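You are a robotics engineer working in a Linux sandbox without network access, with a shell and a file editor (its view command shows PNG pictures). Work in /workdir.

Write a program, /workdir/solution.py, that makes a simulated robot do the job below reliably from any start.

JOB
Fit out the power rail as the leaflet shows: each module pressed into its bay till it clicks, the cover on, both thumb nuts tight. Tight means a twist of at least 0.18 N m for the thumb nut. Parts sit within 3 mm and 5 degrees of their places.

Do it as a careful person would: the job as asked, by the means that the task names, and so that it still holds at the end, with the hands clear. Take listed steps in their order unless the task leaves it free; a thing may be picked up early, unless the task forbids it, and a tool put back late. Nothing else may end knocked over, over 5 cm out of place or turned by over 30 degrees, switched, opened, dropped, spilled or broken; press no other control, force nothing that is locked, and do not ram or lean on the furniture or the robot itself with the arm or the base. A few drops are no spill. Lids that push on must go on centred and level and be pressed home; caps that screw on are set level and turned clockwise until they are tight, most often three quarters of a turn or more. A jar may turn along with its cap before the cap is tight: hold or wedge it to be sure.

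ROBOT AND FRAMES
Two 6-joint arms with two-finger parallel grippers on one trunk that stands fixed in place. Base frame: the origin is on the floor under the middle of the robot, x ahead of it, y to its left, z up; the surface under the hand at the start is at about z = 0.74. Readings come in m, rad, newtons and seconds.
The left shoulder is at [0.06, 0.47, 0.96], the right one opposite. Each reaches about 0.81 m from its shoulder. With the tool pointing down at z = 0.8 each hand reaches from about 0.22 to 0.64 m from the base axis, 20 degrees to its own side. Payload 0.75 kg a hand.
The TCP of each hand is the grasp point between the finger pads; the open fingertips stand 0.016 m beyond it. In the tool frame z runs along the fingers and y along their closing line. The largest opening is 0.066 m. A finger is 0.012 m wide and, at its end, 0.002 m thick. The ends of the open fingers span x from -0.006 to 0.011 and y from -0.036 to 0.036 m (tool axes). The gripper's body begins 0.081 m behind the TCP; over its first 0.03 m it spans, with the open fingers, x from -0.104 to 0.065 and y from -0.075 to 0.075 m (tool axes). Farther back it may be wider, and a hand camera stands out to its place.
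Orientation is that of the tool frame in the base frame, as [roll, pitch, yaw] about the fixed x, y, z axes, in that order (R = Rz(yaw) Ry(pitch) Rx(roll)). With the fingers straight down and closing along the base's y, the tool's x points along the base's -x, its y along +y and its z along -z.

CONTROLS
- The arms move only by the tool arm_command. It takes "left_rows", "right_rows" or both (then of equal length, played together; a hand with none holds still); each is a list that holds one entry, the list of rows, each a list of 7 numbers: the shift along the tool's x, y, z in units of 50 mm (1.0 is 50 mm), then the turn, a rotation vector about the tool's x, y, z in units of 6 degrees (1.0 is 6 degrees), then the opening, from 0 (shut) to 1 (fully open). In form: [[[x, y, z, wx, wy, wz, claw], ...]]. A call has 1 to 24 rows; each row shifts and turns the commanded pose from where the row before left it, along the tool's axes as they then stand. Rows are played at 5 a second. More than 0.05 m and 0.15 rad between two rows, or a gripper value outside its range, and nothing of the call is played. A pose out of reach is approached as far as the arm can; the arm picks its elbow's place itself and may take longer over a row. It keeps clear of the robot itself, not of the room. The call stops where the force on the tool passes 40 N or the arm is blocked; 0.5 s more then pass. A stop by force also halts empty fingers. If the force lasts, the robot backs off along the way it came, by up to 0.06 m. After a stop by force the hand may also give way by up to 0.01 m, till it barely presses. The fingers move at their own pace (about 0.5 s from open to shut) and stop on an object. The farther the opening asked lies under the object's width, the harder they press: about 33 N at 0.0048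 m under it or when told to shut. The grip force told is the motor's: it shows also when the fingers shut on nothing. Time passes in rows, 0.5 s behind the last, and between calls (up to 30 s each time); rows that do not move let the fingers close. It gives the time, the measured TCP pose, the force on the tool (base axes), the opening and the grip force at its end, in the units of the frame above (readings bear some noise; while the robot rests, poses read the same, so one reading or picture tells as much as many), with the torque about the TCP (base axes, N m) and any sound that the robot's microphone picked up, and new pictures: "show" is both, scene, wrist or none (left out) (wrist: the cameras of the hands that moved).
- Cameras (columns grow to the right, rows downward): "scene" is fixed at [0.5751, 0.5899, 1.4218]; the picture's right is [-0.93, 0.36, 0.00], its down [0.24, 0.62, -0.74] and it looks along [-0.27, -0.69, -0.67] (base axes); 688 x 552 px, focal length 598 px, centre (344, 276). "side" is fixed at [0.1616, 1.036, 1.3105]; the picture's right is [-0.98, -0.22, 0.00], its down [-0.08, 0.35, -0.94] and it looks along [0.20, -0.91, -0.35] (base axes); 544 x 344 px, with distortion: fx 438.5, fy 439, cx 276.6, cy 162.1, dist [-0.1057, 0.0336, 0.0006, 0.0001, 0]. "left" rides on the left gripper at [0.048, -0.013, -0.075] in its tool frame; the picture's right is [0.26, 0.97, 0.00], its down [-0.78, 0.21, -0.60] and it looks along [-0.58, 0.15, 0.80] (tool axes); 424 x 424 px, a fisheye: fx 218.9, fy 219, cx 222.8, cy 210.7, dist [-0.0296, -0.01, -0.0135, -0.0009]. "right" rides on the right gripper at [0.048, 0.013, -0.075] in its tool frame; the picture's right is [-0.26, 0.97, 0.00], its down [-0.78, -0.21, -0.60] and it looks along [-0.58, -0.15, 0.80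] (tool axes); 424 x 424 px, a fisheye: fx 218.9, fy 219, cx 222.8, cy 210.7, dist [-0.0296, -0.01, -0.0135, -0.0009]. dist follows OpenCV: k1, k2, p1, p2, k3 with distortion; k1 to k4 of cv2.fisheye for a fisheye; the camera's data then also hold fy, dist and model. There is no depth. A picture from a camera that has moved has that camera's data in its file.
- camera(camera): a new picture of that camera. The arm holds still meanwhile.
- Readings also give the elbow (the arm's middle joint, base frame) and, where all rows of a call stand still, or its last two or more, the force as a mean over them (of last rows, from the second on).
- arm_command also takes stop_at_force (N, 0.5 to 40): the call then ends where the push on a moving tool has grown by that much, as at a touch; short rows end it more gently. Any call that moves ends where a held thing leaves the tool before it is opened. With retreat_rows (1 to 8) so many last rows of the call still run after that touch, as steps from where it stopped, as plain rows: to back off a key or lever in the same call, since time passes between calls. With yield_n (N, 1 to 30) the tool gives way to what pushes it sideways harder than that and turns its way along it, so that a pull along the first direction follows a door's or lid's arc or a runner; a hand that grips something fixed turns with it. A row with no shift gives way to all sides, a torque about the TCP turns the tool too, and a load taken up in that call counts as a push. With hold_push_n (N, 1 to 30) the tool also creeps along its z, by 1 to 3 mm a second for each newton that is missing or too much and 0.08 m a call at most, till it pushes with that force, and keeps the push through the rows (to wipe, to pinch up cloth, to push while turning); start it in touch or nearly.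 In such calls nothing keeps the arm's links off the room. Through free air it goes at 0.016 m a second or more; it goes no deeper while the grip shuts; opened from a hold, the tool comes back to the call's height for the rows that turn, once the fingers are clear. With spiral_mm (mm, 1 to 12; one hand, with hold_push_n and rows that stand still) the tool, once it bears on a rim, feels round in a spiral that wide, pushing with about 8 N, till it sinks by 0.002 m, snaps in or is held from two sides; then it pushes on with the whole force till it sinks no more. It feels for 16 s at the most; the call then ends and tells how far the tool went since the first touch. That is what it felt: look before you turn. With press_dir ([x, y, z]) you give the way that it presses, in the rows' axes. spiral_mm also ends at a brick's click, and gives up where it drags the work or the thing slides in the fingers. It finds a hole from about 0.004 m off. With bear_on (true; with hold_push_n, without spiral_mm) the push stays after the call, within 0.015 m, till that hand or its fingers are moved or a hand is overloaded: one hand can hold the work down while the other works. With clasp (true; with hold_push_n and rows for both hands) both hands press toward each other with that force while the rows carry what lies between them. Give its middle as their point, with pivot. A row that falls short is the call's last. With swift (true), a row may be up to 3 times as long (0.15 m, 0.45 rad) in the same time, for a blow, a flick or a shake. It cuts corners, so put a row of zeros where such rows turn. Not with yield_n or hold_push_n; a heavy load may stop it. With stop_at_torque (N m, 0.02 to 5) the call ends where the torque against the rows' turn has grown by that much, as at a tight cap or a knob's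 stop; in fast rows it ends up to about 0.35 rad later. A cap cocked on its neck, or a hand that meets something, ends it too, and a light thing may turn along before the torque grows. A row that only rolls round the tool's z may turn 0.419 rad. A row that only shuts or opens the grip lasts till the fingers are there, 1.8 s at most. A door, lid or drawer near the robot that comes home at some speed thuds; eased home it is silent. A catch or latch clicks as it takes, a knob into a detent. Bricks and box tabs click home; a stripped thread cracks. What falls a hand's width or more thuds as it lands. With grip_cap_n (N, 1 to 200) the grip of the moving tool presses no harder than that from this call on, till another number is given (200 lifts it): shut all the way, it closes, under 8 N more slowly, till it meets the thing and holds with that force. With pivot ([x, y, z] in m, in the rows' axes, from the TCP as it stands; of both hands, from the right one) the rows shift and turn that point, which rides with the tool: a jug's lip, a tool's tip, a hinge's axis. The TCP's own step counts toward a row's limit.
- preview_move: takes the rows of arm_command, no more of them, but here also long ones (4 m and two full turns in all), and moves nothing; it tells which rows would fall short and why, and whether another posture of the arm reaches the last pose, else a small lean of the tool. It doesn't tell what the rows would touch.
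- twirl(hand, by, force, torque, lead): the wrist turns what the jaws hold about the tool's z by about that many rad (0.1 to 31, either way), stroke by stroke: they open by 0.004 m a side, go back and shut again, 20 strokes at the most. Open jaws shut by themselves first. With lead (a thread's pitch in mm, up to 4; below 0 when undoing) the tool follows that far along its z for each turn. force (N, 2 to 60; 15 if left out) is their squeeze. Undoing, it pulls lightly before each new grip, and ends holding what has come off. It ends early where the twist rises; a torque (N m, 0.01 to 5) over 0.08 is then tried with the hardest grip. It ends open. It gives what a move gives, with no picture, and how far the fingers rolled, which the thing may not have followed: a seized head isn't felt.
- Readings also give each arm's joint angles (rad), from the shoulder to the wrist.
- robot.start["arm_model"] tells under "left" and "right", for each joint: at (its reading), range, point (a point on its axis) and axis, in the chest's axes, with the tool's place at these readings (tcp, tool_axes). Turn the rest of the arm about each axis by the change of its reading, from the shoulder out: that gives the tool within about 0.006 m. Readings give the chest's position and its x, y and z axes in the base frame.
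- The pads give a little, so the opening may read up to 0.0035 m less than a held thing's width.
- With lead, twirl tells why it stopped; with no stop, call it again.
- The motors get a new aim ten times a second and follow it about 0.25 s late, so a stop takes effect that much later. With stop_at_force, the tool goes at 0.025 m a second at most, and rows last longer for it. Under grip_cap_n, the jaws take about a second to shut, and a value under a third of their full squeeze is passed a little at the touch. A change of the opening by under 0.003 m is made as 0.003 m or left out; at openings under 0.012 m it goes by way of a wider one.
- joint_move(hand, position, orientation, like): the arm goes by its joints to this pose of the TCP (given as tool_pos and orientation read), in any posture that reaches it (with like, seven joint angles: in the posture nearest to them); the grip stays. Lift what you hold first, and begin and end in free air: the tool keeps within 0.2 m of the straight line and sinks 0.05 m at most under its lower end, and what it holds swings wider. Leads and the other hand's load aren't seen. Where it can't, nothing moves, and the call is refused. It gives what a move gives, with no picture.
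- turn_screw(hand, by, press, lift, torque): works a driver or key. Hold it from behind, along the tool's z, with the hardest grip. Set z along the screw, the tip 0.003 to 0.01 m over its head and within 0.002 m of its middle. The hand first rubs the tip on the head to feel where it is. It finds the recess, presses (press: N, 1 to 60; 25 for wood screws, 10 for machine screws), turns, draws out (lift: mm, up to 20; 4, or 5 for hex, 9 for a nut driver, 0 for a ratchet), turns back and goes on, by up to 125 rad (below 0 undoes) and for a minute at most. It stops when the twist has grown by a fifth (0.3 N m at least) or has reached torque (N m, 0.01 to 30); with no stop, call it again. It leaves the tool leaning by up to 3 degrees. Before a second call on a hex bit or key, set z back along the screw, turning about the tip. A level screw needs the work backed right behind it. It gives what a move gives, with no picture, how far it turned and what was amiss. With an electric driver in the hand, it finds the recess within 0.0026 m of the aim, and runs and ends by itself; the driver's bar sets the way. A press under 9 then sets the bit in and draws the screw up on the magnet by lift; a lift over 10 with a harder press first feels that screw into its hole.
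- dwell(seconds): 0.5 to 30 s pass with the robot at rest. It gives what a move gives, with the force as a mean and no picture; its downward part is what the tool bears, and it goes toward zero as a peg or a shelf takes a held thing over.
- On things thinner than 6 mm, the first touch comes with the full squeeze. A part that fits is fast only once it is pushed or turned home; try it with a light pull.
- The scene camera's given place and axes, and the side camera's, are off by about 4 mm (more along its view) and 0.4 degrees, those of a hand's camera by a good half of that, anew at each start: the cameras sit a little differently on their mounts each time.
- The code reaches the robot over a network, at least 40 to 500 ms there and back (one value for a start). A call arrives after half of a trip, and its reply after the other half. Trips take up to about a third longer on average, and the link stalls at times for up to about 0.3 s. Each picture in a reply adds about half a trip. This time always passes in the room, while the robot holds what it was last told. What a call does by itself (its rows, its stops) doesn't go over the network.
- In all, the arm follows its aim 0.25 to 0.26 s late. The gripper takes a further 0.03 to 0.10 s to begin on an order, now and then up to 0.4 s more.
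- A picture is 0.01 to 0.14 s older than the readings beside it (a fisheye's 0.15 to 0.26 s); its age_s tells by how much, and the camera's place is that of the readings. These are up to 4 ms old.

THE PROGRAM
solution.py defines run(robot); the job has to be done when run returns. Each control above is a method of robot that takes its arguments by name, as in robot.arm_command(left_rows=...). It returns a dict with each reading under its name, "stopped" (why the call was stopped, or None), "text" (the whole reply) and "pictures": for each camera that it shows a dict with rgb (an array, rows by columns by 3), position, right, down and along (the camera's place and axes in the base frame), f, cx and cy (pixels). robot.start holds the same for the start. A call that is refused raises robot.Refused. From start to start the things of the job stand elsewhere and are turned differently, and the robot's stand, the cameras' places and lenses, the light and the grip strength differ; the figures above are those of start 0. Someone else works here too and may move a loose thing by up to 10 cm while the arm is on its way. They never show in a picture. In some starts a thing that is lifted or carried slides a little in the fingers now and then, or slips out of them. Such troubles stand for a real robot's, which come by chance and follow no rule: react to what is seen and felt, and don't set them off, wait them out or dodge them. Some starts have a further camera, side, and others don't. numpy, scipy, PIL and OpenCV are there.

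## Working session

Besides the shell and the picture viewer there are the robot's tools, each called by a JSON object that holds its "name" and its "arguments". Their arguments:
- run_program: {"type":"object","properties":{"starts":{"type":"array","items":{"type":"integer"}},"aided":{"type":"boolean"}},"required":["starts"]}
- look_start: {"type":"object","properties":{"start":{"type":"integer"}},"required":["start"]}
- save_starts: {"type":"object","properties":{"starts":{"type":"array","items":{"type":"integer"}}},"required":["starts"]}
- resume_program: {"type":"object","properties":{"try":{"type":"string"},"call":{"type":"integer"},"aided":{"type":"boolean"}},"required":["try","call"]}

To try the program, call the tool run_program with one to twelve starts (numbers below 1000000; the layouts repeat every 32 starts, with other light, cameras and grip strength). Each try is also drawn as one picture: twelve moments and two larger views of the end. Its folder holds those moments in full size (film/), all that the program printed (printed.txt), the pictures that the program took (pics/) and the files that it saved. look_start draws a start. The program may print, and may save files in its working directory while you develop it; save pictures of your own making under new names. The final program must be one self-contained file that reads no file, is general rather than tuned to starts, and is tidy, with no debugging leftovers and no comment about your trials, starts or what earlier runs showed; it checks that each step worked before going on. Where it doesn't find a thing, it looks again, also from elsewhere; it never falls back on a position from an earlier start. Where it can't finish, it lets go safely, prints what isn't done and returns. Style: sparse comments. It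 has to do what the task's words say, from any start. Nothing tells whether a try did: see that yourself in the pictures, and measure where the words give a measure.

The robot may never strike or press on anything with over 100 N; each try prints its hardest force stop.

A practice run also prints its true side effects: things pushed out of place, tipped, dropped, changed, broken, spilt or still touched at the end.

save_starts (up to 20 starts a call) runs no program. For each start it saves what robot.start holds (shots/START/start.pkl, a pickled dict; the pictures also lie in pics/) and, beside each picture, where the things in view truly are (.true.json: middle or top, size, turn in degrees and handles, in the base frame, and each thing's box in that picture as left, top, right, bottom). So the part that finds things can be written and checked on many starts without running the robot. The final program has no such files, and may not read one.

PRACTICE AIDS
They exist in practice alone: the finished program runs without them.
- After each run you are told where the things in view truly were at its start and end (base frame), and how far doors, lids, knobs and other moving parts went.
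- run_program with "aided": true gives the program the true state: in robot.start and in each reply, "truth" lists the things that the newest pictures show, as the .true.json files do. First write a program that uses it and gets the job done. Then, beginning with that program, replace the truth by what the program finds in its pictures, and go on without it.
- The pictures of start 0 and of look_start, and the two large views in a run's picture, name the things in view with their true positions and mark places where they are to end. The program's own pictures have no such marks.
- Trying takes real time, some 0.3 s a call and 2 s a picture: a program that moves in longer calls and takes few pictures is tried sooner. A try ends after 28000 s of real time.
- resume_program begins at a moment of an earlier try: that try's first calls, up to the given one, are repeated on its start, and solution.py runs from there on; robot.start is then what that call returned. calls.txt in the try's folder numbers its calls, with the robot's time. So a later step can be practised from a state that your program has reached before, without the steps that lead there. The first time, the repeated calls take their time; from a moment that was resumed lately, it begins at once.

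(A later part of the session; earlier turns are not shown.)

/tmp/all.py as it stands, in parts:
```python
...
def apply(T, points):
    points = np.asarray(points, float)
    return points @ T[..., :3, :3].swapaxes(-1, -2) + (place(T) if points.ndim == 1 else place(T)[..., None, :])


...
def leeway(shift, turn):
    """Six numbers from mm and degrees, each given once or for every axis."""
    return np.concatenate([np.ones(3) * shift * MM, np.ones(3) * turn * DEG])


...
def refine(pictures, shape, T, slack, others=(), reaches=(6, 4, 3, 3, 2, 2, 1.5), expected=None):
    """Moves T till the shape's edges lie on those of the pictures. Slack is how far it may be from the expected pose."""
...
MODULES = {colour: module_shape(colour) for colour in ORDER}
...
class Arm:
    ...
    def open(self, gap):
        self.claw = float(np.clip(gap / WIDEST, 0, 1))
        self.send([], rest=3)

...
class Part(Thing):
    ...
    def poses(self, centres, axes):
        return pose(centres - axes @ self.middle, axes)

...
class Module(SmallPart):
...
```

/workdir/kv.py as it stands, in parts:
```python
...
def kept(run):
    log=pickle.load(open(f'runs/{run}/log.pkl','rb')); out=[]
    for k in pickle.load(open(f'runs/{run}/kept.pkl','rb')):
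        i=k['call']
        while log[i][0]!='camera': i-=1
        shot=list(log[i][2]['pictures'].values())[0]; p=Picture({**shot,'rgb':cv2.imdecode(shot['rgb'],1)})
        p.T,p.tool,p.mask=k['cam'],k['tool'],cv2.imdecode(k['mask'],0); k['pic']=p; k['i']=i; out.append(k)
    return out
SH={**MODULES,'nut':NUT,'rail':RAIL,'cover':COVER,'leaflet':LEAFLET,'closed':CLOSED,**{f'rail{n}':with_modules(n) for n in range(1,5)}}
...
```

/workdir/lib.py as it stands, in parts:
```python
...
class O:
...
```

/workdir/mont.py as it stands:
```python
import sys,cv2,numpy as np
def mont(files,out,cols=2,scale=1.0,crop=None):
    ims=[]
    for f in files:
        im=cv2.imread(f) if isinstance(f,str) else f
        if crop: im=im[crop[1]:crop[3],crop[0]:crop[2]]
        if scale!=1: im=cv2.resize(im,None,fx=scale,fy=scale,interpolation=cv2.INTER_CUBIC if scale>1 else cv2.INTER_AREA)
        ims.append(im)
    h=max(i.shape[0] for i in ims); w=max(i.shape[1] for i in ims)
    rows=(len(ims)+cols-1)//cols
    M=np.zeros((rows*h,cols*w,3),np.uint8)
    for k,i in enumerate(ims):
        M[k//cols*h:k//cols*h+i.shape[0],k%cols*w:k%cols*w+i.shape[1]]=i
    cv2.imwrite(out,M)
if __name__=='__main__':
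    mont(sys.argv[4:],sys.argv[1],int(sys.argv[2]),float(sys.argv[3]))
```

```bash
cd /workdir && cat src/70_bench* src/75_plan* src/90_run*
```

```text
# ---------------------------------------------------------------- the bench

class Bench:
    """The two arms and what they know of the table."""

    # Views of an arm's half of the board: how far out and back, then distance, heading and lean.
    ROUND = ((0.08, 0.03, 0.2, 0, 35), (0.22, 0.03, 0.25, -70, 20), (0.25, -0.05, 0.25, -20, 0), (0.25, 0.06, 0.25, 35, 25))

    def __init__(self, robot):
        self.arms = [Arm(robot, side) for side in ("left", "right")]
        self.rail = self.leaflet = self.board = None
        self.cover, self.parts = Cover(), []
        self.setbacks, self.misses = 0, []

    def whim(self, size=None):
        """Noise that grows with the setbacks of a step, so that the same choice is not made over and over."""
        return random.normal(size=size) * 0.3 * np.clip(self.setbacks - 1, 0, 3)

    def distrust(self, tools):
        """What it costs to grasp much as in a grasp that has missed."""
        gaps = [apart(tools, miss) for miss in self.misses]
        return np.abs(self.whim(tools.shape[-3])) + 2 * sum((distance < 20 * MM) & (angle < 12 * DEG) for distance, angle in gaps)

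    def things(self, *without):
        held = [arm.load for arm in self.arms]
        return [thing for thing in (self.rail, self.cover, self.leaflet, *self.parts)
                if thing.T is not None and thing not in without and thing not in held]

    def terrain(self, *without):
        along = [-0.33, 0.33] + [apply(inv(self.board), part.centre)[0] for part in self.parts if part.T is not None]
        return Terrain(self.board, self.things(*without)).fence(self.leaflet.T, min(along) - 0.055, max(along) + 0.055)

    def ground(self, part):
        """What a part may lie on."""
        return Terrain(self.board, self.things(part, self.leaflet))

    def move_rail(self, T):
        self.rail.T = level(T)
        for thing in (self.cover, *self.parts):
            if thing.seat is not None:
                thing.T = self.rail.T @ thing.seat

    def travel(self, arm, goal):
        """Goes to a pose over everything, as low as is safe. An empty hand allows for parts that have been moved."""
        terrain, here, goal = self.terrain(), arm.T, arm.within_reach(goal)
        if not arm.load and apart(here, goal)[0] > 0.06:
            terrain.height = np.maximum(terrain.height, np.float32(BOARD_TOP + MODULE_TOP * MM))
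        gap = max(arm.gap, arm.claw * WIDEST)
        for lift in np.arange(0, 0.3, 0.012):
            height = min(here[2, 3], goal[2, 3]) + lift
            up, over = (arm.within_reach(shifted(T, Z * max(height - T[2, 3], 0))) for T in (here, goal))
            path = arm.sweep(up, over)
            check = np.concatenate([[up], path, nudged(path[:-1], offset(path[1:], path[:-1]) / 2)])
            clear = terrain.clears(check, gap, 12 * MM, 12 * MM).all()
            if clear and arm.load:
                corners = apply(check @ arm.grip, np.vstack(arm.load.shape.solids()))
                clear = terrain.headroom(corners, 20 * MM).min() > 14 * MM
            if clear:
                break
        else:
            raise Trouble(f"the {arm.side} hand has no clear way")
        rise = [*arm.line(here, up, 25 * MM), up] if apart(here, up)[0] > MM else []
        sink = [over, *arm.line(over, goal, 18 * MM)] if apart(over, goal)[0] > MM else []
        if not arm.follow([*rise, *path, *sink]) or apart(arm.T, goal)[0] > 25 * MM:
            raise Trouble(f"the {arm.side} hand was stopped on its way")

    def park(self, arm):
        rest = pose([0.30, 0.40 * arm.outward, 0.97], tool_axes(0, 0))
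        if apart(arm.T, rest)[0] > 0.03:
            self.travel(arm, rest)

    def take_turn(self, arm):
        """Gets the other arm out of the way."""
        self.park(self.other(arm))

    def other(self, arm):
        return self.arms[arm is self.arms[0]]

    def nearest_arm(self, point):
        return min(self.arms, key=lambda arm: norm(point - arm.chain.shoulder))

    def view(self, arm, target, distance, heading, lean, without=()):
        """A picture of the target from about this distance and way, or None where the hand cannot get there."""
        headings, leans, distances = np.meshgrid(np.arange(-180, 180, 10) * DEG, np.arange(-20, 66, 7.5) * DEG,
                                                 distance * np.array([1, 1.25, 1.6]))
        headings, leans, distances = headings.ravel(), leans.ravel(), distances.ravel()
        axes = tool_axes(headings, leans)
        eyes = target - axes @ unit(Z - 0.12 * X) * distances[:, None]
        tools = pose(eyes - axes @ place(arm.mount), axes)
        terrain = self.terrain()
        cost = (0.3 * arm.strain(tools) + 1 - np.cos(headings - heading - self.whim()) + 2 * (leans - lean) ** 2
                + 0.5 * (distances / distance - 1))
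        cost[~terrain.clears(tools, WIDEST, 12 * MM, 15 * MM)] = np.inf
        cost[~self.terrain(*without).open_between(eyes, target, 15 * MM)] = np.inf
        if not np.isfinite(cost.min()):
            return None
        self.take_turn(arm)
        self.travel(arm, tools[cost.argmin()])
        return arm.shoot()

    def round_views(self):
        return [(arm, apply(self.board, [-arm.outward * out, back, 0.05]), distance, arm.outward * heading * DEG, lean * DEG)
                for arm in self.arms[::-1] for out, back, distance, heading, lean in self.ROUND]

    # ------------------------------------------------------------ the first look round

    def first_sight(self, arm):
        """Finds the kit in a picture, with the arm's errors still unknown."""
        for y, lean in ((0.17, 30), (0.2, 42), (0.14, 18)):
            arm.follow(arm.sweep(arm.T, pose([0.36, y * arm.outward, 0.99], tool_axes(0, lean * DEG))))
            picture = arm.shoot()
            count = 30000
            kits = pose(random.normal(size=(count, 3)) * [0.06, 0.075, 0.003] + [0.56, -0.03, BOARD_TOP],
                        spin(Z, random.normal(size=count) * 0.06 - math.pi / 2))
            if self.rail:
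                kits = nudged(self.rail.T, random.normal(size=(count, 6)) * [0.02, 0.02, 0.003, 0, 0, 0.03])
            tools = arm.chain.forward(picture.angles + random.normal(size=(count, 6)) * [0.6, 0.6, 1, 2.5, 2, 2.5] * DEG)
            fit = search([picture], KIT, picture.tool @ inv(tools) @ kits, leeway(3, 1), spreads=(6, 4, 3, 2), finalists=10)
            if fit.score > 0.45 and fit.count > 200:
                return picture, fit
        raise Trouble("the rail is not in sight")

    def calibrate(self, sights):
        """Finds the joints' errors and the kit's place that explain all sights of the kit."""
        arm, picture, fit = sights[0]
        kit = shifted(level(fit.T), Z * (BOARD_TOP - fit.T[2, 3]))
        slack = np.concatenate([[0.1, 0.1, 2 * MM, 0.002, 0.002, 0.3]] + [leeway(1e3 * 2.5 * DEG, 2.5)] * 2)
        weights = []
        for _, picture, fit in sights:
            spread = np.linalg.inv(fit.info + 1e-3 * np.eye(6)) + np.diag(leeway(0.7, 0.2) ** 2)
            weights.append(np.linalg.cholesky(np.linalg.inv(spread)).T)

        def misfit(x):
            errors = dict(zip(self.arms, x[6:].reshape(2, 6)))
            rows = [x / slack]
            for (arm, picture, fit), weight in zip(sights, weights):
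                camera = arm.chain.forward(picture.angles + errors[arm]) @ arm.mount
                rows.append(weight @ offset(picture.T @ inv(camera) @ nudged(kit, x[:6]), fit.T))
            return np.concatenate(rows)

        x = least_squares(misfit, np.zeros(18), x_scale=slack, loss="soft_l1", f_scale=2).x
        for arm, errors in zip(self.arms, x[6:].reshape(2, 6)):
            arm.errors = errors
        kit = nudged(kit, x[:6])
        self.rail, self.board = Thing("rail", RAIL, kit), kit @ pose(BOARD_AT)
        self.cover.T = kit @ pose(COVER_AT)

    def find_leaflet(self, sights):
        """Where it is not seen, it is taken to stand right behind the board."""
        for _, picture, fit in sights:
            picture.T, fit.T = self.rail.T @ inv(fit.T) @ picture.T, self.rail.T
        count = 4000
        guesses = self.board @ pose(random.uniform(-1, 1, (count, 3)) * [0.13, 0.06, 0] + [0, 0.17, -0.002],
                                    spin(Z, random.uniform(-0.25, 0.25, count)))
        fit = search([sight[1] for sight in sights[:2]], LEAFLET, guesses, leeway((5, 5, 1), (0.5, 0.2, 1)))
        self.leaflet = Thing("leaflet", LEAFLET, fit.T if fit.score > 0.3 else self.board @ pose(0.115 * Y))

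    def survey(self):
        sights = []
        for arm in self.arms:
            arm.open(WIDEST)
            arm.find_mount()
        for arm in self.arms:
            sights.append((arm, *self.first_sight(arm)))
            self.calibrate(sights)
        self.find_leaflet(sights)
        for arm, *way in self.round_views():
            picture = self.view(arm, *way, [self.rail])
            fit = picture and self.find_kit(picture, 2.0 / sum(sight[0] is arm for sight in sights))
            note("kit", arm.side, fit and fit.score, fit and fit.count)  # DEV
            if fit and fit.score > 0.5:
                sights.append((arm, picture, fit))
                self.calibrate(sights)
        self.find_leaflet(sights)
        pictures = [picture for _, picture, _ in sights]
        self.parts = [*(Module(colour) for colour in sorted(ORDER)), Nut(), Nut()]
        for part in self.parts:
            self.discover(part, pictures)

    def find_kit(self, picture, doubt):
        """Fits the kit to a picture from a camera that may be so many degrees off."""
        errors = nudged(picture.tool, random.normal(size=(3000, 6)) * leeway(1.5 * doubt, doubt))
        return search([picture], KIT, errors @ inv(picture.tool) @ self.rail.T, leeway(1.5, 0.6), finalists=4)

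    def discover(self, part, pictures, heights=(0.0,), refuted=()):
        """Looks for a part anywhere in the pictures but at the refuted places. Tells whether it was found."""
        others, terrain, ground, best = self.things(part), self.terrain(part), self.ground(part), (0.0, None)
        taken = [*refuted, *(other.centre for other in others if other in self.parts)]
        peaks = [part.peaks(pictures, self.board, BOARD_TOP + part.middle[2] + height, terrain, others)[:4] for height in heights]
        for centre in itertools.chain(*itertools.zip_longest(*peaks)):
            near = centre is not None and sorted((p for p in pictures if p.shows(centre)), key=lambda p: norm(place(p.T) - centre))
            if not near or best[0] > 0.75:
                continue
            fit = part.locate(near[:3], centre, others, ground, self.rail.T)
            contrast = part.contrast(near[:3], fit.T)
            note(part.name, "candidate", centre * 1e3, len(near), fit.score, fit.weakest, fit.count, contrast, show(fit.T, part))  # DEV
            centre = apply(fit.T, part.middle)
            merit = 0.5 * (fit.score + fit.weakest) + 0.4 * min(contrast, 0.9)
            if fit.count and all(norm(centre - at) > 15 * MM for at in taken) and merit > max(best[0], part.faintest):
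                best = merit, fit.T
        part.T, part.tally = best[1], 0.0
        for picture in pictures if best[0] else ():
            part.weigh_sides(picture, others)
        return best[0] > 0


# ---------------------------------------------------------------- choosing grasps

def bother(arm, terrain, tools, gap, daring=False):
    """What it costs to have the hand at each pose; infinite where it cannot be there. A daring hand may brush things."""
    cost = np.full(tools.shape[:-2], np.inf)
    upright = (tools[..., 2, 2] < -0.25) & (np.abs(tools[..., 2, 1]) < 0.45 + 0.2 * daring)
    fine = upright & (norm(arm.chain.wrist(tools)) < arm.STRETCH)
    cost[fine] = arm.strain(tools[fine]) + 3 * tools[fine][:, 2, 1] ** 2
    least = ((-2, -3, np.inf), (0, 0, 2.0)) if daring else ((0, 0, np.inf),)
    for aside, above, penalty in (*least, (4, 1, 0.8), (10, 1, 0.2)):
        fine = np.isfinite(cost)
        cost[fine] += np.where(terrain.clears(tools[fine], gap, aside * MM, above * MM), 0, penalty)
    return cost


class Plan:
    """The cheapest way for a part to its goal. It may be put down and taken anew, also by the other hand."""

    REGRASP = 3.0

    def __init__(self, bench, part, goal):
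        self.bench, self.part, self.goals = bench, part, part.alike(goal)
        self.terrain = bench.terrain(part)
        self.grasps, self.price = part.grasps()
        self.rests, self.groups, self.risk = self.resting_poses()
        arrive = np.array([self.arrival(arm, self.grasps).min(0) for arm in bench.arms])
        self.holding, self.lying = arrive, np.full(len(self.risk), np.inf)
        if len(self.rests):
            costs = np.array([self.access(arm, self.rests, self.grasps) for arm in bench.arms])
            costs = np.minimum.reduceat(costs, np.unique(self.groups, return_index=True)[1], 1)
            for _ in range(4):
                self.lying = (costs + (self.holding + self.price)[:, None]).min((0, 2)) + self.risk + self.REGRASP
                self.holding = np.minimum(arrive, (costs + self.lying[:, None]).min(1))
            self.holding = np.minimum(self.holding, np.where(self.grasps[:, 2, 2] < -0.3, self.lying.min() + 5, np.inf))

    def resting_poses(self):
        """Poses on free, flat spots, in groups that look alike, and how risky each group is."""
        part, board, terrain = self.part, self.bench.board, self.terrain
        spots = apply(board, [[x * MM, y * MM, 0] for x in range(-260, 261, 40) for y in (-141, -65, -35, 1, 35, 65)])
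        spots[:, 2] = terrain.top(spots, -0.55 * part.width)
        ways = [(axes, 0.0) for axes in board[:3, :3] @ spin(Z, part.rest_turns)]
        if not part.upright:
            ways += [(yaw @ face, 1.0) for yaw in board[:3, :3] @ spin(Z, np.arange(0, 360, 30) * DEG) for face in part.sides]
        rests, groups, risks = [], [], []
        for axes, way_risk in ways:
            outline = part.shape.edges[:, 0] @ axes.T
            poses = part.poses(spots * [1, 1, 0], axes)
            poses[:, 2, 3] = spots[:, 2] - outline[:, 2].min()
            tight, near = (terrain.top(place(poses)[:, None] + outline, margin).max(1) > spots[:, 2] + MM
                           for margin in (4 * MM, 14 * MM))
            risk = way_risk + 0.5 * near + 0.3 * (spots[:, 2] < BOARD_TOP - 5 * MM)
            for k in np.flatnonzero(~tight & (np.abs(spots[:, 2] - BOARD_TOP + 5 * MM) < 10 * MM)):
                variants = part.alike(poses[k])[::18 if way_risk else 1]
                rests += list(variants)
                groups += [len(risks)] * len(variants)
                risks.append(risk[k])
        return np.array(rests), np.array(groups), np.array(risks)

    def access(self, arm, poses, tools):
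        return bother(arm, self.terrain, poses[:, None] @ tools, self.part.opening)

    def arrival(self, arm, tools):
        """The hand has to stay above the part's underside: flatter grips are poor at guiding it."""
        flat = apply(tools, np.vstack(BODY))[..., 2].min(-1) < 5 * MM
        return np.where(flat, np.inf, bother(arm, self.terrain, self.goals[:, None] @ tools, self.part.width + 2 * MM))

    def first_grasp(self, daring=False):
        """The cost from where the part lies, the arm that is to take it there and its tool's pose."""
        part, arms = self.part, self.bench.arms
        poses = part.alike(part.T)
        tools = poses[:, None] @ self.grasps
        if daring:
            aside = unit(np.cross(Z, tools[..., :3, 1]) + 1e-9)
            shifts = [out * aside + up * np.cross(tools[..., :3, 1], aside)
                      for out in np.linspace(-0.3, 0.3, 5) for up in (0.04, 0.12, 0.2)]
            tools = np.concatenate([shifted(tools, shift * part.width) for shift in shifts])
            poses = np.tile(poses, (len(shifts), 1, 1))
        sunk = np.clip(-self.terrain.headroom(apply(part.T, part.shape.edges[:, 0]), -6 * MM), 0, 5 * MM)
        costs = np.array([bother(arm, self.terrain, shifted(tools, Z * sunk), part.opening, daring) for arm in arms])
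        costs += (self.holding + self.price)[:, None] + self.bench.distrust(tools)
        for margin, penalty in ((2 * MM, np.inf), (4 * MM, 1.0)) if daring else ():
            costs += np.where(part.holds(inv(poses)[:, None] @ tools, margin), 0, penalty)
        hand, variant, grasp = np.unravel_index(costs.argmin(), costs.shape)
        part.T = poses[variant]
        note("plan", part.name, arms[hand].side, costs.min(), "lean", 180 - tilt(self.grasps[grasp]) / DEG, "closing", self.grasps[grasp][:3, 1], "rests", len(self.rests), "DARING" * daring)  # DEV
        return costs.min(), arms[hand], tools[variant, grasp]

    def best_rest(self, arm):
        """The cost by way of the best spot to put the held part down, its pose there and the tool's.

        A part that is held too flat for any spot is set down tilted, and rights itself."""
        grip = arm.grip
        for extra in range(4):
            access = self.access(arm, self.rests, inv(grip)[None])[:, 0]
            costs = access + np.minimum(self.lying, 100 + self.risk)[self.groups] + extra
            if np.isfinite(costs).any():
                return costs.min(), self.rests[costs.argmin()], self.rests[costs.argmin()] @ inv(grip)
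            grip = turned(grip, 0.25 * np.cross(Z, grip[:3, 2]), apply(grip, self.part.middle))
        return np.inf, None, None

    def arrives(self, arm):
        """Whether the held part should go straight to its goal."""
        cost = self.arrival(arm, inv(arm.grip)[None]).min()
        note("next", cost, self.best_rest(arm)[0])  # DEV
        return cost < self.best_rest(arm)[0]

    # ------------------------------------------------------------ going on after trouble

    def withdraw(self):
        """Lifts the hands and puts down what they hold. What has slipped out is taken to lie right below."""
        for part in self.things(self.rail, self.leaflet):
            if part.seat is None:
                drop = self.terrain(part).headroom(apply(part.T, part.shape.edges[:, 0]), 0)
                part.T = shifted(part.T, -Z * max(drop, 0))
        for arm in self.arms:
            if arm.T[2, 3] < BOARD_TOP + 0.12 and not self.lift(arm, 40 * MM) and arm.load:
                self.let_go(arm, arm.load.opening)
            if arm.load:
                self.put_aside(arm)
            arm.open(max(arm.gap, self.SPREAD))

    def attempt(self, step, *arguments):
        self.setbacks, self.misses = 0, []
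        for tries_left in range(7, -1, -1):
            try:
                if tries_left < 7:
                    self.withdraw()
                    self.look_at_rail()
                return step(*arguments)
            except Trouble as trouble:
                note("TROUBLE", trouble)  # DEV
                if not tries_left:
                    raise
                print(f"Trying again, as {trouble}.")
                self.setbacks += 1

    def prepare(self):
        for part in self.parts:
            if part.T is None:
                self.seek(part)
        self.bring_rail_near()
        for part in self.parts:
            if isinstance(part, Nut):
                self.make_room(part)

    def stand_back(self):
        """Leaves the hands empty and clear. What cannot be put aside is lowered till it touches."""
        try:
            self.withdraw()
        except Trouble:
            for arm in self.arms:
                if arm.load:
                    arm.load = None
                    arm.go(shifted(arm.T, Z * (BOARD_TOP + 10 * MM - arm.T[2, 3])), 6 * MM, free=False, stop_at_force=12)
                    arm.open(WIDEST)
                    arm.go(shifted(arm.T, Z * 60 * MM))
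        for arm in self.arms if self.leaflet else ():
            self.park(arm)


def run(robot):
    fitter = Fitter(robot)
    todo = [(f"the {colour} module of bay {k + 1}", fitter.fit_module, colour, BAYS[k]) for k, colour in enumerate(ORDER)]
    todo += [("the cover", fitter.fit_cover), ("the left thumb nut", fitter.fit_nut, STUDS[0]),
             ("the right thumb nut", fitter.fit_nut, STUDS[1])]
    try:
        fitter.survey()
        fitter.attempt(fitter.prepare)
        checkpoint(fitter, "survey")  # DEV
        while todo:
            fitter.attempt(*todo[0][1:])
            todo.pop(0)
            checkpoint(fitter, f"done{7 - len(todo)}")  # DEV
        print("The modules are home, the cover is on and both thumb nuts are tight.")
    except (Trouble, robot.Refused) as trouble:
        print(f"Stopped, as {trouble}. Not done: {', '.join(step[0] for step in todo)}.")
    try:
        fitter.stand_back()
    except (Trouble, robot.Refused) as trouble:
        print(f"The hands are not back at rest, as {trouble}.")
```

```bash
cd /workdir && ls runs | tail -30; cat lib.py | head -60; for c in red blue white; do echo $c; cat runs/03[013]_*/printed.txt | grep "sight $c" | awk '{for(i=1;i<=NF;i++) if($i=="contrast") print $(i+1)}' | sort -n | awk '{a[NR]=$1} END {for(i=1;i<=12;i++) printf "%s ", a[i]; print "... n", NR, a[int(NR/2)]}'; done
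```

```text
028_start77
028_start78
028_start82
028_start91
028_start95
029_start66
029_start73
029_start77
029_start86
030_start47
030_start48
030_start49
030_start51
030_start52
030_start63
031_start55
031_start57
031_start58
031_start60
031_start61
031_start62
032_start55
033_start101
033_start103
033_start104
033_start106
033_start120
033_start123
033_start87
033_start98
import glob,json,pickle,sys,time,os
open('/tmp/all.py','w').write(''.join(open(_f).read() for _f in sorted(glob.glob('/workdir/src/*.py')))); exec(compile(open('/tmp/all.py').read(),'/tmp/all.py','exec'))
from mont import mont
np.set_printoptions(precision=2,suppress=True,linewidth=200)
U=np.array([1e3]*3+[1/DEG]*3)
exec(open('/workdir/devnote.py').read())
def loadpic(f):
    d=json.load(open(f.replace('.png','.json'))); d['rgb']=cv2.imread(f)[:,:,::-1].copy(); return d
def logpics(run):
    return [e for e in pickle.load(open(run+'/log.pkl','rb')) if e['tag'].startswith('pic')]
def read(r,h): return pose(r[h+'_tool_pos'],Rotation.from_euler('xyz',r[h+'_orientation']).as_matrix())
class O:
    def __init__(s,shape,T): s.shape,s.T=shape,T
def draw(p,items,scale=2,crop=None,others=(),gamma=1,mask=True):
    im=cv2.resize(np.uint8(255*(p.rgb[:,:,::-1].clip(0,255)/255)**gamma),None,fx=scale,fy=scale,interpolation=cv2.INTER_CUBIC)
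    if mask: cv2.drawContours(im,cv2.findContours(cv2.resize(p.mask,None,fx=scale,fy=scale,interpolation=0),cv2.RETR_LIST,cv2.CHAIN_APPROX_SIMPLE)[0],-1,(0,160,255),1)
    for sh,T in items:
        e=p.visible(sh,T,[O(*o) for o in items if o[1] is not T]+list(others))
        if not len(e): continue
        at,n=p.trace(e,T); off,st=p.steps(at,n,e[:,3],2)
        for a,o,s in zip(at,off,st):
            c=(0,255,0) if abs(o)<0.7 and s>0.3 else (255,0,255)
            cv2.circle(im,tuple(np.round(((a+0.5)*scale-0.5)*16).astype(int)),16,c,-1,cv2.LINE_AA,4)
    if crop is not None:
        u,v,r=crop; im=cv2.getRectSubPix(im,(int(2*r*scale),)*2,(float(u*scale),float(v*scale)))
    return im
def bundle(build,g,free,obs,reaches=(5,4,3,3,2,2,2,1.5,1.5),slack=[.02]*3+[.1]*3):
    """obs: [picture,T,key,others]; build(g,key) -> shape with the same number of points"""
    g=dict(g); n=len(free)
    for reach in reaches:
        blocks=[]; cache={}
        for p,T,key,others in obs:
            if key not in cache: cache[key]=build(g,key),[build({**g,k:g[k]+0.02},key) for k in free]
            sh,shs=cache[key]
            eye=apply(inv(T),place(p.T)); al=sh.outline(eye); e=p.visible(sh,T,others)
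            ix=[int(np.argmin(np.abs(al-r).sum((1,2)))) for r in e]
            J,off,tr=p.equations(e,T,reach)
            def dd(s):
                o=s.outline(eye)
                return (((o[ix][:,0]-e[:,0])@T[:3,:3].T)*J[:,:3]).sum(1)/0.02 if len(o)==len(al) else np.zeros(len(e))
            blocks.append((J,np.stack([dd(s) for s in shs],1),off,tr))
        dg=np.zeros(n); dp=[np.zeros(6) for _ in obs]
        for it in range(4):
            A=np.eye(n)/4; b=np.zeros(n); keep=[]; res=[]
            for (J,Jg,off,tr),d in zip(blocks,dp):
                miss=off-J@d-Jg@dg; w=tr/(1+(miss/(0.4*reach))**2)**2; res.append(miss[tr>.5])
                Hpp=np.linalg.inv((J.T*w)@J+np.diag(1/np.square(slack))); Hpg=(J.T*w)@Jg; bp=(J.T*w)@off
                A+=(Jg.T*w)@Jg-Hpg.T@Hpp@Hpg; b+=(Jg.T*w)@off-Hpg.T@Hpp@bp; keep.append((Hpp,Hpg,bp))
            dg=np.linalg.solve(A,b); dp=[H@(bp-Hg@dg) for H,Hg,bp in keep]
        for k,d in zip(free,dg): g[k]+=d
        for o,d in zip(obs,dp): o[1]=nudged(o[1],d)
    sd=np.sqrt(np.diag(np.linalg.inv(A)))*.4
    print('median miss',np.median(np.abs(np.concatenate(res))))
    print(', '.join(f'{k}={g[k]:.2f}({s:.2f})' for k,s in zip(free,sd)))
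    return g
class End(BaseException): pass
class Replay:
    class Refused(Exception): pass
    def __init__(s,run,verbose=False):
        s.log=pickle.load(open(f'/workdir/runs/{run}/log.pkl','rb')); s.i=0; s.start=s.fat(s.log[0][2])
red
            ... n 0 
blue
            ... n 0 
white
            ... n 0 
```

```bash
cd /workdir && cat tr.sh; ls runs/033_start106; cat devnote.py
```

```text
#!/bin/bash
# tr.sh run lo hi [extra pattern to drop]
grep -v "^ *[0-9]* *\(rib \[\|boss \|surprise\|tally\|kit \|${4:-zzz}\)" runs/$1/trace.txt | awk -v a=$2 -v b=$3 '$1>=a && $1<=b' | cut -c1-${W:-190}
calls.txt
ck_survey.pkl
film
film.png
kept.pkl
log.pkl
pics
printed.txt
solution.py
trace.txt
def fmt(a):
    if isinstance(a, (float, np.floating)): return f'{a:.2f}'
    if isinstance(a, np.ndarray): return '[' + ' '.join(f'{v:.2f}' if abs(v) < 10 else f'{v:.1f}' for v in a.ravel()) + ']'
    return str(a)
TRACE = None
def note(*a):
    line = ' '.join(map(fmt, a))
    if TRACE: TRACE.write(f'{len(REC.log) - 1 + REC.base:4d} {line}\n'); TRACE.flush()
    else: print(line)
def show(T, part=None):
    c = apply(T, part.middle) if part else place(T)
    return f'({c[0]*1e3:.1f} {c[1]*1e3:.1f} {c[2]*1e3:.1f} tilt {tilt(T)/DEG:.1f} yaw {math.atan2(T[1,0],T[0,0])/DEG:.1f})'
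KEPT = []
def with_modules(n): return RAIL.joined(*[(MODULES[c], np.array([x, 0, FLOOR + 1]) * MM) for c, x in list(zip(ORDER, BAYS))[:n]]) if n else RAIL
def kind(t):
    if t.shape is CLOSED: return 'closed'
    if t.name == 'rail': return 'rail' + str((len(t.shape.boxes) - len(RAIL.boxes)) // 2 or '')
    return next((n for n, s in {**MODULES, 'nut': NUT, 'cover': COVER}.items() if s is t.shape), t.name)
def keep(picture, part, fit, others, tag):
    if TRACE: KEPT.append(dict(call=len(REC.log) - 1, tag=tag, kind=kind(part), T=fit.T, score=fit.score, cam=picture.T, tool=picture.tool, mask=cv2.imencode('.png', picture.mask)[1],
        others=[(kind(o), o.T) for o in others]))
```

```bash
cd /workdir && for c in red blue white; do echo $c; cat runs/0[23]?_*/trace.txt | grep "sight $c" | awk '{for(i=1;i<=NF;i++) if($i=="contrast") print $(i+1)"/"$5}' | sort -n | awk '{a[NR]=$1} END {for(i=1;i<=22;i++) printf "%s ", a[i]; print "... n", NR, a[int(NR/2)]}'; done
cat > t.py <<'E'
from kv import *
from multiprocessing import Pool
def one(run):
    out=[]
    try: ks=kept(run)
    except Exception as e: return out
    for k in ks:
        if k['tag'] in('grip','sight') and k['kind'] in MODULES and k['score']>0.4:
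            part=Module(k['kind']); others=[O(SH[n],T) for n,T in k['others'] if n in SH]
            rivals=part.poses(apply(k['T'],part.middle),k['T'][:3,:3]@part.lookalikes)
            fits=[refine([k['pic']],part.shape,T,leeway(2,3),others,(4,3,2,1.5)) for T in rivals]
            j=1+int(np.argmax([f.evidence for f in fits[1:]]))
            out.append((run,k['i'],k['tag'],k['kind'],k['score'],fits[0].score,fits[j].score,fits[0].evidence,fits[j].evidence,j,fits[6].score))
    return out
runs=sorted(os.path.basename(r) for r in glob.glob('runs/03[013]_*')+glob.glob('runs/028_*'))
res=sum(Pool(4).map(one,runs),[])
pickle.dump(res,open('/tmp/riv.pkl','wb'))
for tag in('grip','sight'):
  for c in MODULES:
    r=[x for x in res if x[2]==tag and x[3]==c]
    d=np.array([x[7]-x[8] for x in r]); print(tag,c,len(r),np.percentile(d,[0,2,10,50,90]), 'quarter',np.percentile([x[5]-x[10] for x in r],[0,2,10,50,90]))
for x in res:
    if x[8]>x[7]-0.5: print(x[:4],np.array(x[4:]))
E
nproc; time python t.py
```

```text
red
-0.48/0.51 -0.07/0.37 -0.07/0.50 -0.02/0.41 -0.01/0.62 -0.01/0.66 -0.00/0.27 -0.00/0.56 0.00/0.49 0.03/0.57 0.04/0.60 0.10/0.48 0.12/0.33 0.14/0.68 0.15/0.55 0.58/0.73 0.58/0.75 0.59/0.82 0.60/0.77 0.62/0.80 0.63/0.80 0.63/0.81 ... n 174 0.93/0.83
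blue
0.01/0.30 0.01/0.37 0.01/0.50 0.62/0.80 0.63/0.74 0.63/0.82 0.64/0.78 0.65/0.68 0.65/0.74 0.68/0.70 0.68/0.71 0.71/0.78 0.73/0.70 0.73/0.85 0.75/0.76 0.76/0.75 0.77/0.72 0.77/0.77 0.77/0.83 0.78/0.82 0.79/0.78 0.79/0.80 ... n 160 1.02/0.83
white
-0.28/0.55 -0.27/0.79 -0.24/0.73 -0.21/0.78 -0.21/0.83 -0.20/0.53 -0.19/0.72 -0.17/0.36 -0.16/0.79 -0.14/0.79 -0.14/0.82 -0.13/0.78 -0.11/0.86 -0.09/0.53 -0.09/0.73 -0.09/0.87 -0.08/0.72 -0.07/0.72 -0.07/0.73 -0.07/0.80 -0.07/0.86 -0.06/0.71 ... n 364 0.52/0.69
2
grip red 109 [-19.16 -17.55  -0.36  15.96  18.52] quarter [-0.24 -0.23 -0.01  0.22  0.26]
grip white 233 [-2.6  -0.41 -0.   13.69 16.22] quarter [-0.02 -0.01 -0.    0.18  0.24]
grip blue 116 [-3.18 -0.13  0.12 10.87 13.67] quarter [-0.04 -0.    0.    0.16  0.2 ]
sight red 98 [-13.89  -0.2    0.12  17.86  20.4 ] quarter [-0.15 -0.    0.    0.17  0.2 ]
sight white 203 [-2.16 -0.38  0.07  9.93 12.28] quarter [-0.02 -0.01  0.    0.1   0.13]
sight blue 93 [ 0.08  5.19  7.09 11.54 14.18] quarter [0.   0.05 0.08 0.12 0.15]
('028_start66', 29, 'sight', 'red') [0.55 0.55 0.55 9.31 9.36 6.   0.55]
('028_start66', 33, 'sight', 'red') [0.48 0.48 0.48 3.85 3.8  6.   0.48]
('028_start66', 128, 'grip', 'white') [ 0.76  0.74  0.74 14.23 14.23  6.    0.74]
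('028_start66', 130, 'grip', 'white') [ 0.66  0.73  0.73 13.68 13.68  6.    0.73]
('028_start66', 138, 'grip', 'white') [ 0.74  0.74  0.74 16.38 16.38  6.    0.74]
('028_start66', 147, 'grip', 'white') [ 0.82  0.83  0.84 21.69 21.99  6.    0.84]
('028_start66', 154, 'grip', 'white') [ 0.67  0.69  0.7  10.8  11.07  6.    0.7 ]
('028_start66', 185, 'sight', 'white') [0.58 0.58 0.58 9.73 9.99 6.   0.58]
('028_start66', 189, 'sight', 'white') [0.43 0.4  0.42 0.38 2.54 6.   0.42]
('028_start66', 194, 'sight', 'white') [0.51 0.53 0.53 7.43 7.5  6.   0.53]
('028_start66', 201, 'sight', 'white') [0.56 0.55 0.57 7.87 9.18 6.   0.57]
('028_start66', 208, 'sight', 'white') [ 0.63  0.63  0.62 13.12 12.83  6.    0.62]
('028_start66', 215, 'sight', 'white') [0.44 0.44 0.44 2.41 2.44 6.   0.44]
('028_start66', 219, 'sight', 'white') [0.55 0.54 0.55 3.03 3.26 6.   0.55]
('028_start66', 233, 'sight', 'white') [0.63 0.62 0.62 7.28 7.3  6.   0.62]
('028_start66', 247, 'sight', 'white') [0.45 0.45 0.46 3.67 4.12 6.   0.46]
('028_start66', 251, 'sight', 'white') [0.56 0.56 0.56 8.71 8.73 6.   0.56]
('028_start66', 258, 'sight', 'white') [0.45 0.44 0.44 1.98 2.   6.   0.44]
('028_start66', 262, 'sight', 'white') [0.48 0.48 0.49 4.99 5.16 6.   0.49]
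('028_start77', 48, 'sight', 'red') [0.41 0.41 0.41 0.43 0.61 6.   0.41]
('028_start77', 325, 'sight', 'blue') [ 0.9   0.9   0.9  27.29 27.2   6.    0.9 ]
('028_start77', 332, 'grip', 'blue') [ 0.79  0.77  0.61  5.62  8.8  10.    0.79]
('028_start78', 126, 'grip', 'white') [ 0.66  0.66  0.67 14.19 14.88  6.    0.67]
('028_start78', 129, 'grip', 'white') [ 0.77  0.76  0.77 18.17 18.55  6.    0.77]
('028_start78', 135, 'grip', 'white') [ 0.78  0.79  0.81 13.7  14.02  6.    0.81]
('028_start78', 177, 'grip', 'blue') [ 0.67  0.76  0.76 14.3  14.3   6.    0.76]
('028_start78', 180, 'grip', 'blue') [ 0.62  0.75  0.75 13.83 13.83  6.    0.75]
('028_start78', 189, 'grip', 'blue') [ 0.65  0.72  0.7  15.46 15.31  6.    0.7 ]
('028_start82', 73, 'grip', 'white') [0.61 0.59 0.6  9.43 9.6  6.   0.6 ]
('028_start82', 75, 'grip', 'white') [ 0.73  0.73  0.74 11.77 11.96  6.    0.74]
('028_start95', 146, 'grip', 'blue') [ 0.7   0.67  0.71 16.39 17.68  6.    0.71]
('028_start95', 152, 'grip', 'blue') [ 0.81  0.79  0.8  12.64 12.72  6.    0.8 ]
('030_start51', 151, 'grip', 'white') [ 0.7   0.71  0.71 14.87 14.87  6.    0.71]
('030_start51', 154, 'grip', 'white') [ 0.7   0.69  0.69 11.46 11.46  6.    0.69]
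('030_start51', 161, 'grip', 'white') [ 0.74  0.74  0.74 11.23 11.24  6.    0.74]
('030_start52', 127, 'grip', 'white') [ 0.72  0.71  0.71 12.91 12.91  6.    0.71]
('030_start52', 129, 'grip', 'white') [ 0.7   0.7   0.7  12.43 12.43  6.    0.7 ]
('030_start52', 138, 'grip', 'white') [0.78 0.8  0.8  9.75 9.75 6.   0.8 ]
('030_start52', 164, 'grip', 'white') [ 0.67  0.73  0.73 13.7  13.66  6.    0.73]
('030_start52', 166, 'grip', 'white') [ 0.7   0.73  0.73 13.68 13.52  6.    0.73]
('030_start52', 173, 'grip', 'white') [0.77 0.77 0.76 8.9  8.85 6.   0.76]
('030_start63', 129, 'sight', 'white') [ 0.76  0.77  0.77 30.72 30.71  6.    0.77]
('030_start63', 132, 'sight', 'white') [ 0.69  0.69  0.69 17.04 17.15  6.    0.69]
('030_start63', 139, 'grip', 'white') [ 0.69  0.69  0.57  8.06 10.66  3.    0.69]
('030_start63', 279, 'sight', 'white') [ 0.64  0.64  0.64 20.51 20.44  6.    0.64]
('030_start63', 283, 'sight', 'white') [ 0.7   0.7   0.7  16.12 16.12  6.    0.7 ]
('030_start63', 290, 'grip', 'white') [ 0.71  0.73  0.73 11.8  11.8   6.    0.73]
('031_start55', 145, 'grip', 'white') [ 0.68  0.68  0.69 11.48 11.52  6.    0.69]
('031_start55', 147, 'grip', 'white') [ 0.69  0.71  0.71 14.54 14.54  6.    0.71]
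('031_start55', 156, 'grip', 'white') [ 0.76  0.76  0.78 18.46 19.05  6.    0.78]
('031_start55', 161, 'grip', 'white') [ 0.78  0.78  0.79 13.78 13.99  6.    0.79]
('031_start55', 206, 'grip', 'white') [ 0.75  0.75  0.75 14.01 14.01  6.    0.75]
('031_start55', 209, 'grip', 'white') [ 0.68  0.59  0.59 10.73 10.72  6.    0.59]
('031_start55', 215, 'grip', 'white') [0.57 0.57 0.58 6.14 6.47 6.   0.58]
('031_start55', 233, 'sight', 'white') [0.51 0.51 0.51 7.91 7.94 6.   0.51]
('031_start55', 238, 'sight', 'white') [0.46 0.45 0.45 2.78 2.78 6.   0.45]
('031_start55', 243, 'sight', 'white') [0.49 0.48 0.49 5.33 5.72 6.   0.49]
('031_start55', 247, 'sight', 'white') [ 0.69  0.71  0.71 15.19 15.1   6.    0.71]
('031_start55', 252, 'sight', 'white') [ 0.58  0.57  0.58 10.27 10.33  6.    0.58]
('031_start55', 256, 'sight', 'white') [ 0.68  0.67  0.67 16.42 16.4   6.    0.67]
('031_start57', 40, 'grip', 'red') [ 0.81  0.8   0.82 20.32 20.71  6.    0.82]
('031_start57', 43, 'grip', 'red') [ 0.65  0.66  0.67 13.41 13.38  6.    0.67]
('031_start57', 50, 'grip', 'red') [ 0.71  0.71  0.73 10.93 11.63  6.    0.73]
('031_start58', 96, 'grip', 'white') [ 0.68  0.68  0.69 14.04 14.46  6.    0.69]
('031_start58', 99, 'grip', 'white') [ 0.81  0.8   0.82 20.49 20.9   6.    0.82]
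('031_start58', 106, 'grip', 'white') [ 0.76  0.78  0.8  13.77 14.07  6.    0.8 ]
('031_start58', 140, 'grip', 'white') [ 0.7   0.73  0.73 12.76 12.76  6.    0.73]
('031_start58', 143, 'grip', 'white') [ 0.68  0.77  0.77 14.56 14.56  6.    0.77]
('031_start58', 153, 'grip', 'white') [ 0.75  0.76  0.76 15.81 15.81  6.    0.76]
('031_start58', 159, 'grip', 'white') [ 0.67  0.77  0.77 12.54 12.55  6.    0.77]
('031_start62', 54, 'grip', 'red') [ 0.68  0.71  0.74 13.48 13.83  6.    0.74]
('031_start62', 57, 'grip', 'red') [ 0.6   0.64  0.66 10.96 11.55  6.    0.66]
('031_start62', 75, 'grip', 'red') [ 0.79  0.79  0.77 13.36 12.95  6.    0.77]
('033_start101', 123, 'grip', 'white') [ 0.67  0.67  0.66 13.7  13.53  6.    0.66]
('033_start101', 130, 'grip', 'white') [ 0.75  0.75  0.74 12.45 12.31  6.    0.74]
('033_start101', 154, 'grip', 'white') [ 0.7   0.74  0.74 15.98 15.98  6.    0.74]
('033_start101', 157, 'grip', 'white') [ 0.7   0.75  0.75 14.11 14.11  6.    0.75]
('033_start101', 164, 'grip', 'white') [ 0.77  0.79  0.79 13.06 13.06  6.    0.79]
('033_start103', 95, 'grip', 'white') [ 0.7   0.75  0.75 16.76 16.64  6.    0.75]
('033_start104', 39, 'grip', 'red') [ 0.76  0.78  0.77 22.64 22.49  6.    0.77]
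('033_start106', 129, 'sight', 'red') [ 0.66  0.65  0.65 15.14 15.05  6.    0.65]
('033_start106', 133, 'sight', 'red') [ 0.62  0.61  0.61 14.41 14.87  6.    0.61]
('033_start106', 137, 'sight', 'red') [0.6  0.59 0.59 9.7  9.6  6.   0.59]
('033_start106', 141, 'sight', 'red') [ 0.68  0.68  0.68 13.45 13.33  6.    0.68]
('033_start106', 145, 'sight', 'red') [0.56 0.55 0.55 6.76 6.69 6.   0.55]
('033_start106', 152, 'sight', 'red') [ 0.57  0.61  0.61 13.24 13.19  6.    0.61]
('033_start106', 156, 'sight', 'red') [ 0.68  0.69  0.69 24.21 24.3   6.    0.69]
('033_start106', 160, 'sight', 'red') [ 0.65  0.65  0.8  23.79 37.69  6.    0.8 ]
('033_start106', 166, 'grip', 'red') [ 0.59  0.58  0.82 14.54 33.69  6.    0.82]
('033_start106', 169, 'grip', 'red') [ 0.55  0.55  0.79 11.71 30.88  6.    0.79]
('033_start106', 181, 'grip', 'red') [ 0.47  0.48  0.72  6.42 24.94  6.    0.72]
('033_start106', 193, 'grip', 'red') [ 0.49  0.51  0.72  7.11 19.59  6.    0.72]
('033_start106', 202, 'grip', 'red') [ 0.44  0.46  0.62  4.35 15.46  6.    0.62]
('033_start120', 98, 'grip', 'red') [ 0.69  0.74  0.77 13.71 14.5   6.    0.77]
('033_start120', 100, 'grip', 'red') [ 0.68  0.7   0.73 12.55 13.38  6.    0.73]
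('033_start120', 110, 'grip', 'red') [ 0.76  0.77  0.79 12.97 13.52  6.    0.79]
('033_start120', 149, 'grip', 'white') [ 0.7   0.72  0.72 12.4  12.4   6.    0.72]
('033_start120', 152, 'grip', 'white') [ 0.7   0.75  0.75 13.66 13.61  6.    0.75]
('033_start120', 159, 'grip', 'white') [0.75 0.75 0.75 8.83 8.83 6.   0.75]
('033_start120', 218, 'grip', 'white') [ 0.71  0.71  0.71 12.42 12.42  6.    0.71]
('033_start120', 220, 'grip', 'white') [ 0.71  0.74  0.74 13.55 13.55  6.    0.74]
('033_start120', 315, 'grip', 'blue') [ 0.65  0.68  0.68 11.23 11.3   6.    0.68]
('033_start120', 317, 'grip', 'blue') [ 0.71  0.73  0.73 13.34 13.34  6.    0.73]
('033_start120', 325, 'grip', 'blue') [ 0.77  0.79  0.76 13.71 13.45  6.    0.76]
('033_start123', 90, 'sight', 'white') [ 0.69  0.69  0.69 24.51 24.25  6.    0.69]
('033_start123', 254, 'sight', 'white') [ 0.56  0.56  0.56 10.15 10.57  6.    0.56]
('033_start87', 95, 'grip', 'white') [0.65 0.65 0.65 9.7  9.7  6.   0.65]
('033_start87', 98, 'grip', 'white') [ 0.72  0.76  0.76 14.47 14.47  6.    0.76]
('033_start87', 107, 'grip', 'white') [ 0.64  0.71  0.71 12.34 12.34  6.    0.71]
('033_start87', 112, 'grip', 'white') [ 0.74  0.75  0.75 12.21 12.18  6.    0.75]
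('033_start87', 115, 'grip', 'white') [ 0.66  0.67  0.71 13.69 14.37  9.    0.68]
('033_start87', 122, 'grip', 'white') [ 0.66  0.7   0.71 10.35 10.55  6.    0.71]
('033_start87', 169, 'grip', 'white') [ 0.77  0.77  0.77 18.05 18.05  6.    0.77]
('033_start87', 171, 'grip', 'white') [ 0.77  0.78  0.78 18.38 18.38  6.    0.78]
('033_start87', 197, 'grip', 'white') [ 0.76  0.78  0.78 18.68 18.68  6.    0.78]
('033_start87', 200, 'grip', 'white') [ 0.76  0.76  0.76 17.25 17.25  6.    0.76]
('033_start87', 222, 'grip', 'white') [ 0.69  0.69  0.69 14.53 14.52  6.    0.69]
('033_start87', 224, 'grip', 'white') [ 0.76  0.76  0.76 17.96 17.96  6.    0.76]
('033_start87', 231, 'grip', 'white') [ 0.74  0.73  0.73 11.73 11.71  6.    0.73]
('033_start87', 341, 'grip', 'blue') [ 0.73  0.73  0.73 16.61 16.54  6.    0.73]
('033_start98', 95, 'grip', 'white') [ 0.67  0.68  0.68 13.24 13.24  6.    0.68]
('033_start98', 97, 'grip', 'white') [ 0.75  0.75  0.75 16.99 16.99  6.    0.75]
('033_start98', 104, 'grip', 'white') [ 0.74  0.76  0.76 11.68 11.68  6.    0.76]
('033_start98', 183, 'grip', 'blue') [ 0.7   0.75  0.75 14.34 14.23  6.    0.75]
('033_start98', 186, 'grip', 'blue') [ 0.72  0.74  0.75 13.79 13.94  6.    0.75]
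('033_start98', 209, 'grip', 'blue') [ 0.7   0.73  0.73 13.21 13.07  6.    0.73]
('033_start98', 211, 'grip', 'blue') [ 0.67  0.73  0.73 13.57 13.57  6.    0.73]
('033_start98', 218, 'grip', 'blue') [ 0.78  0.8   0.8  10.39 10.39  6.    0.8 ]
real	0m38.100s
user	1m11.919s
sys	0m2.312s
```

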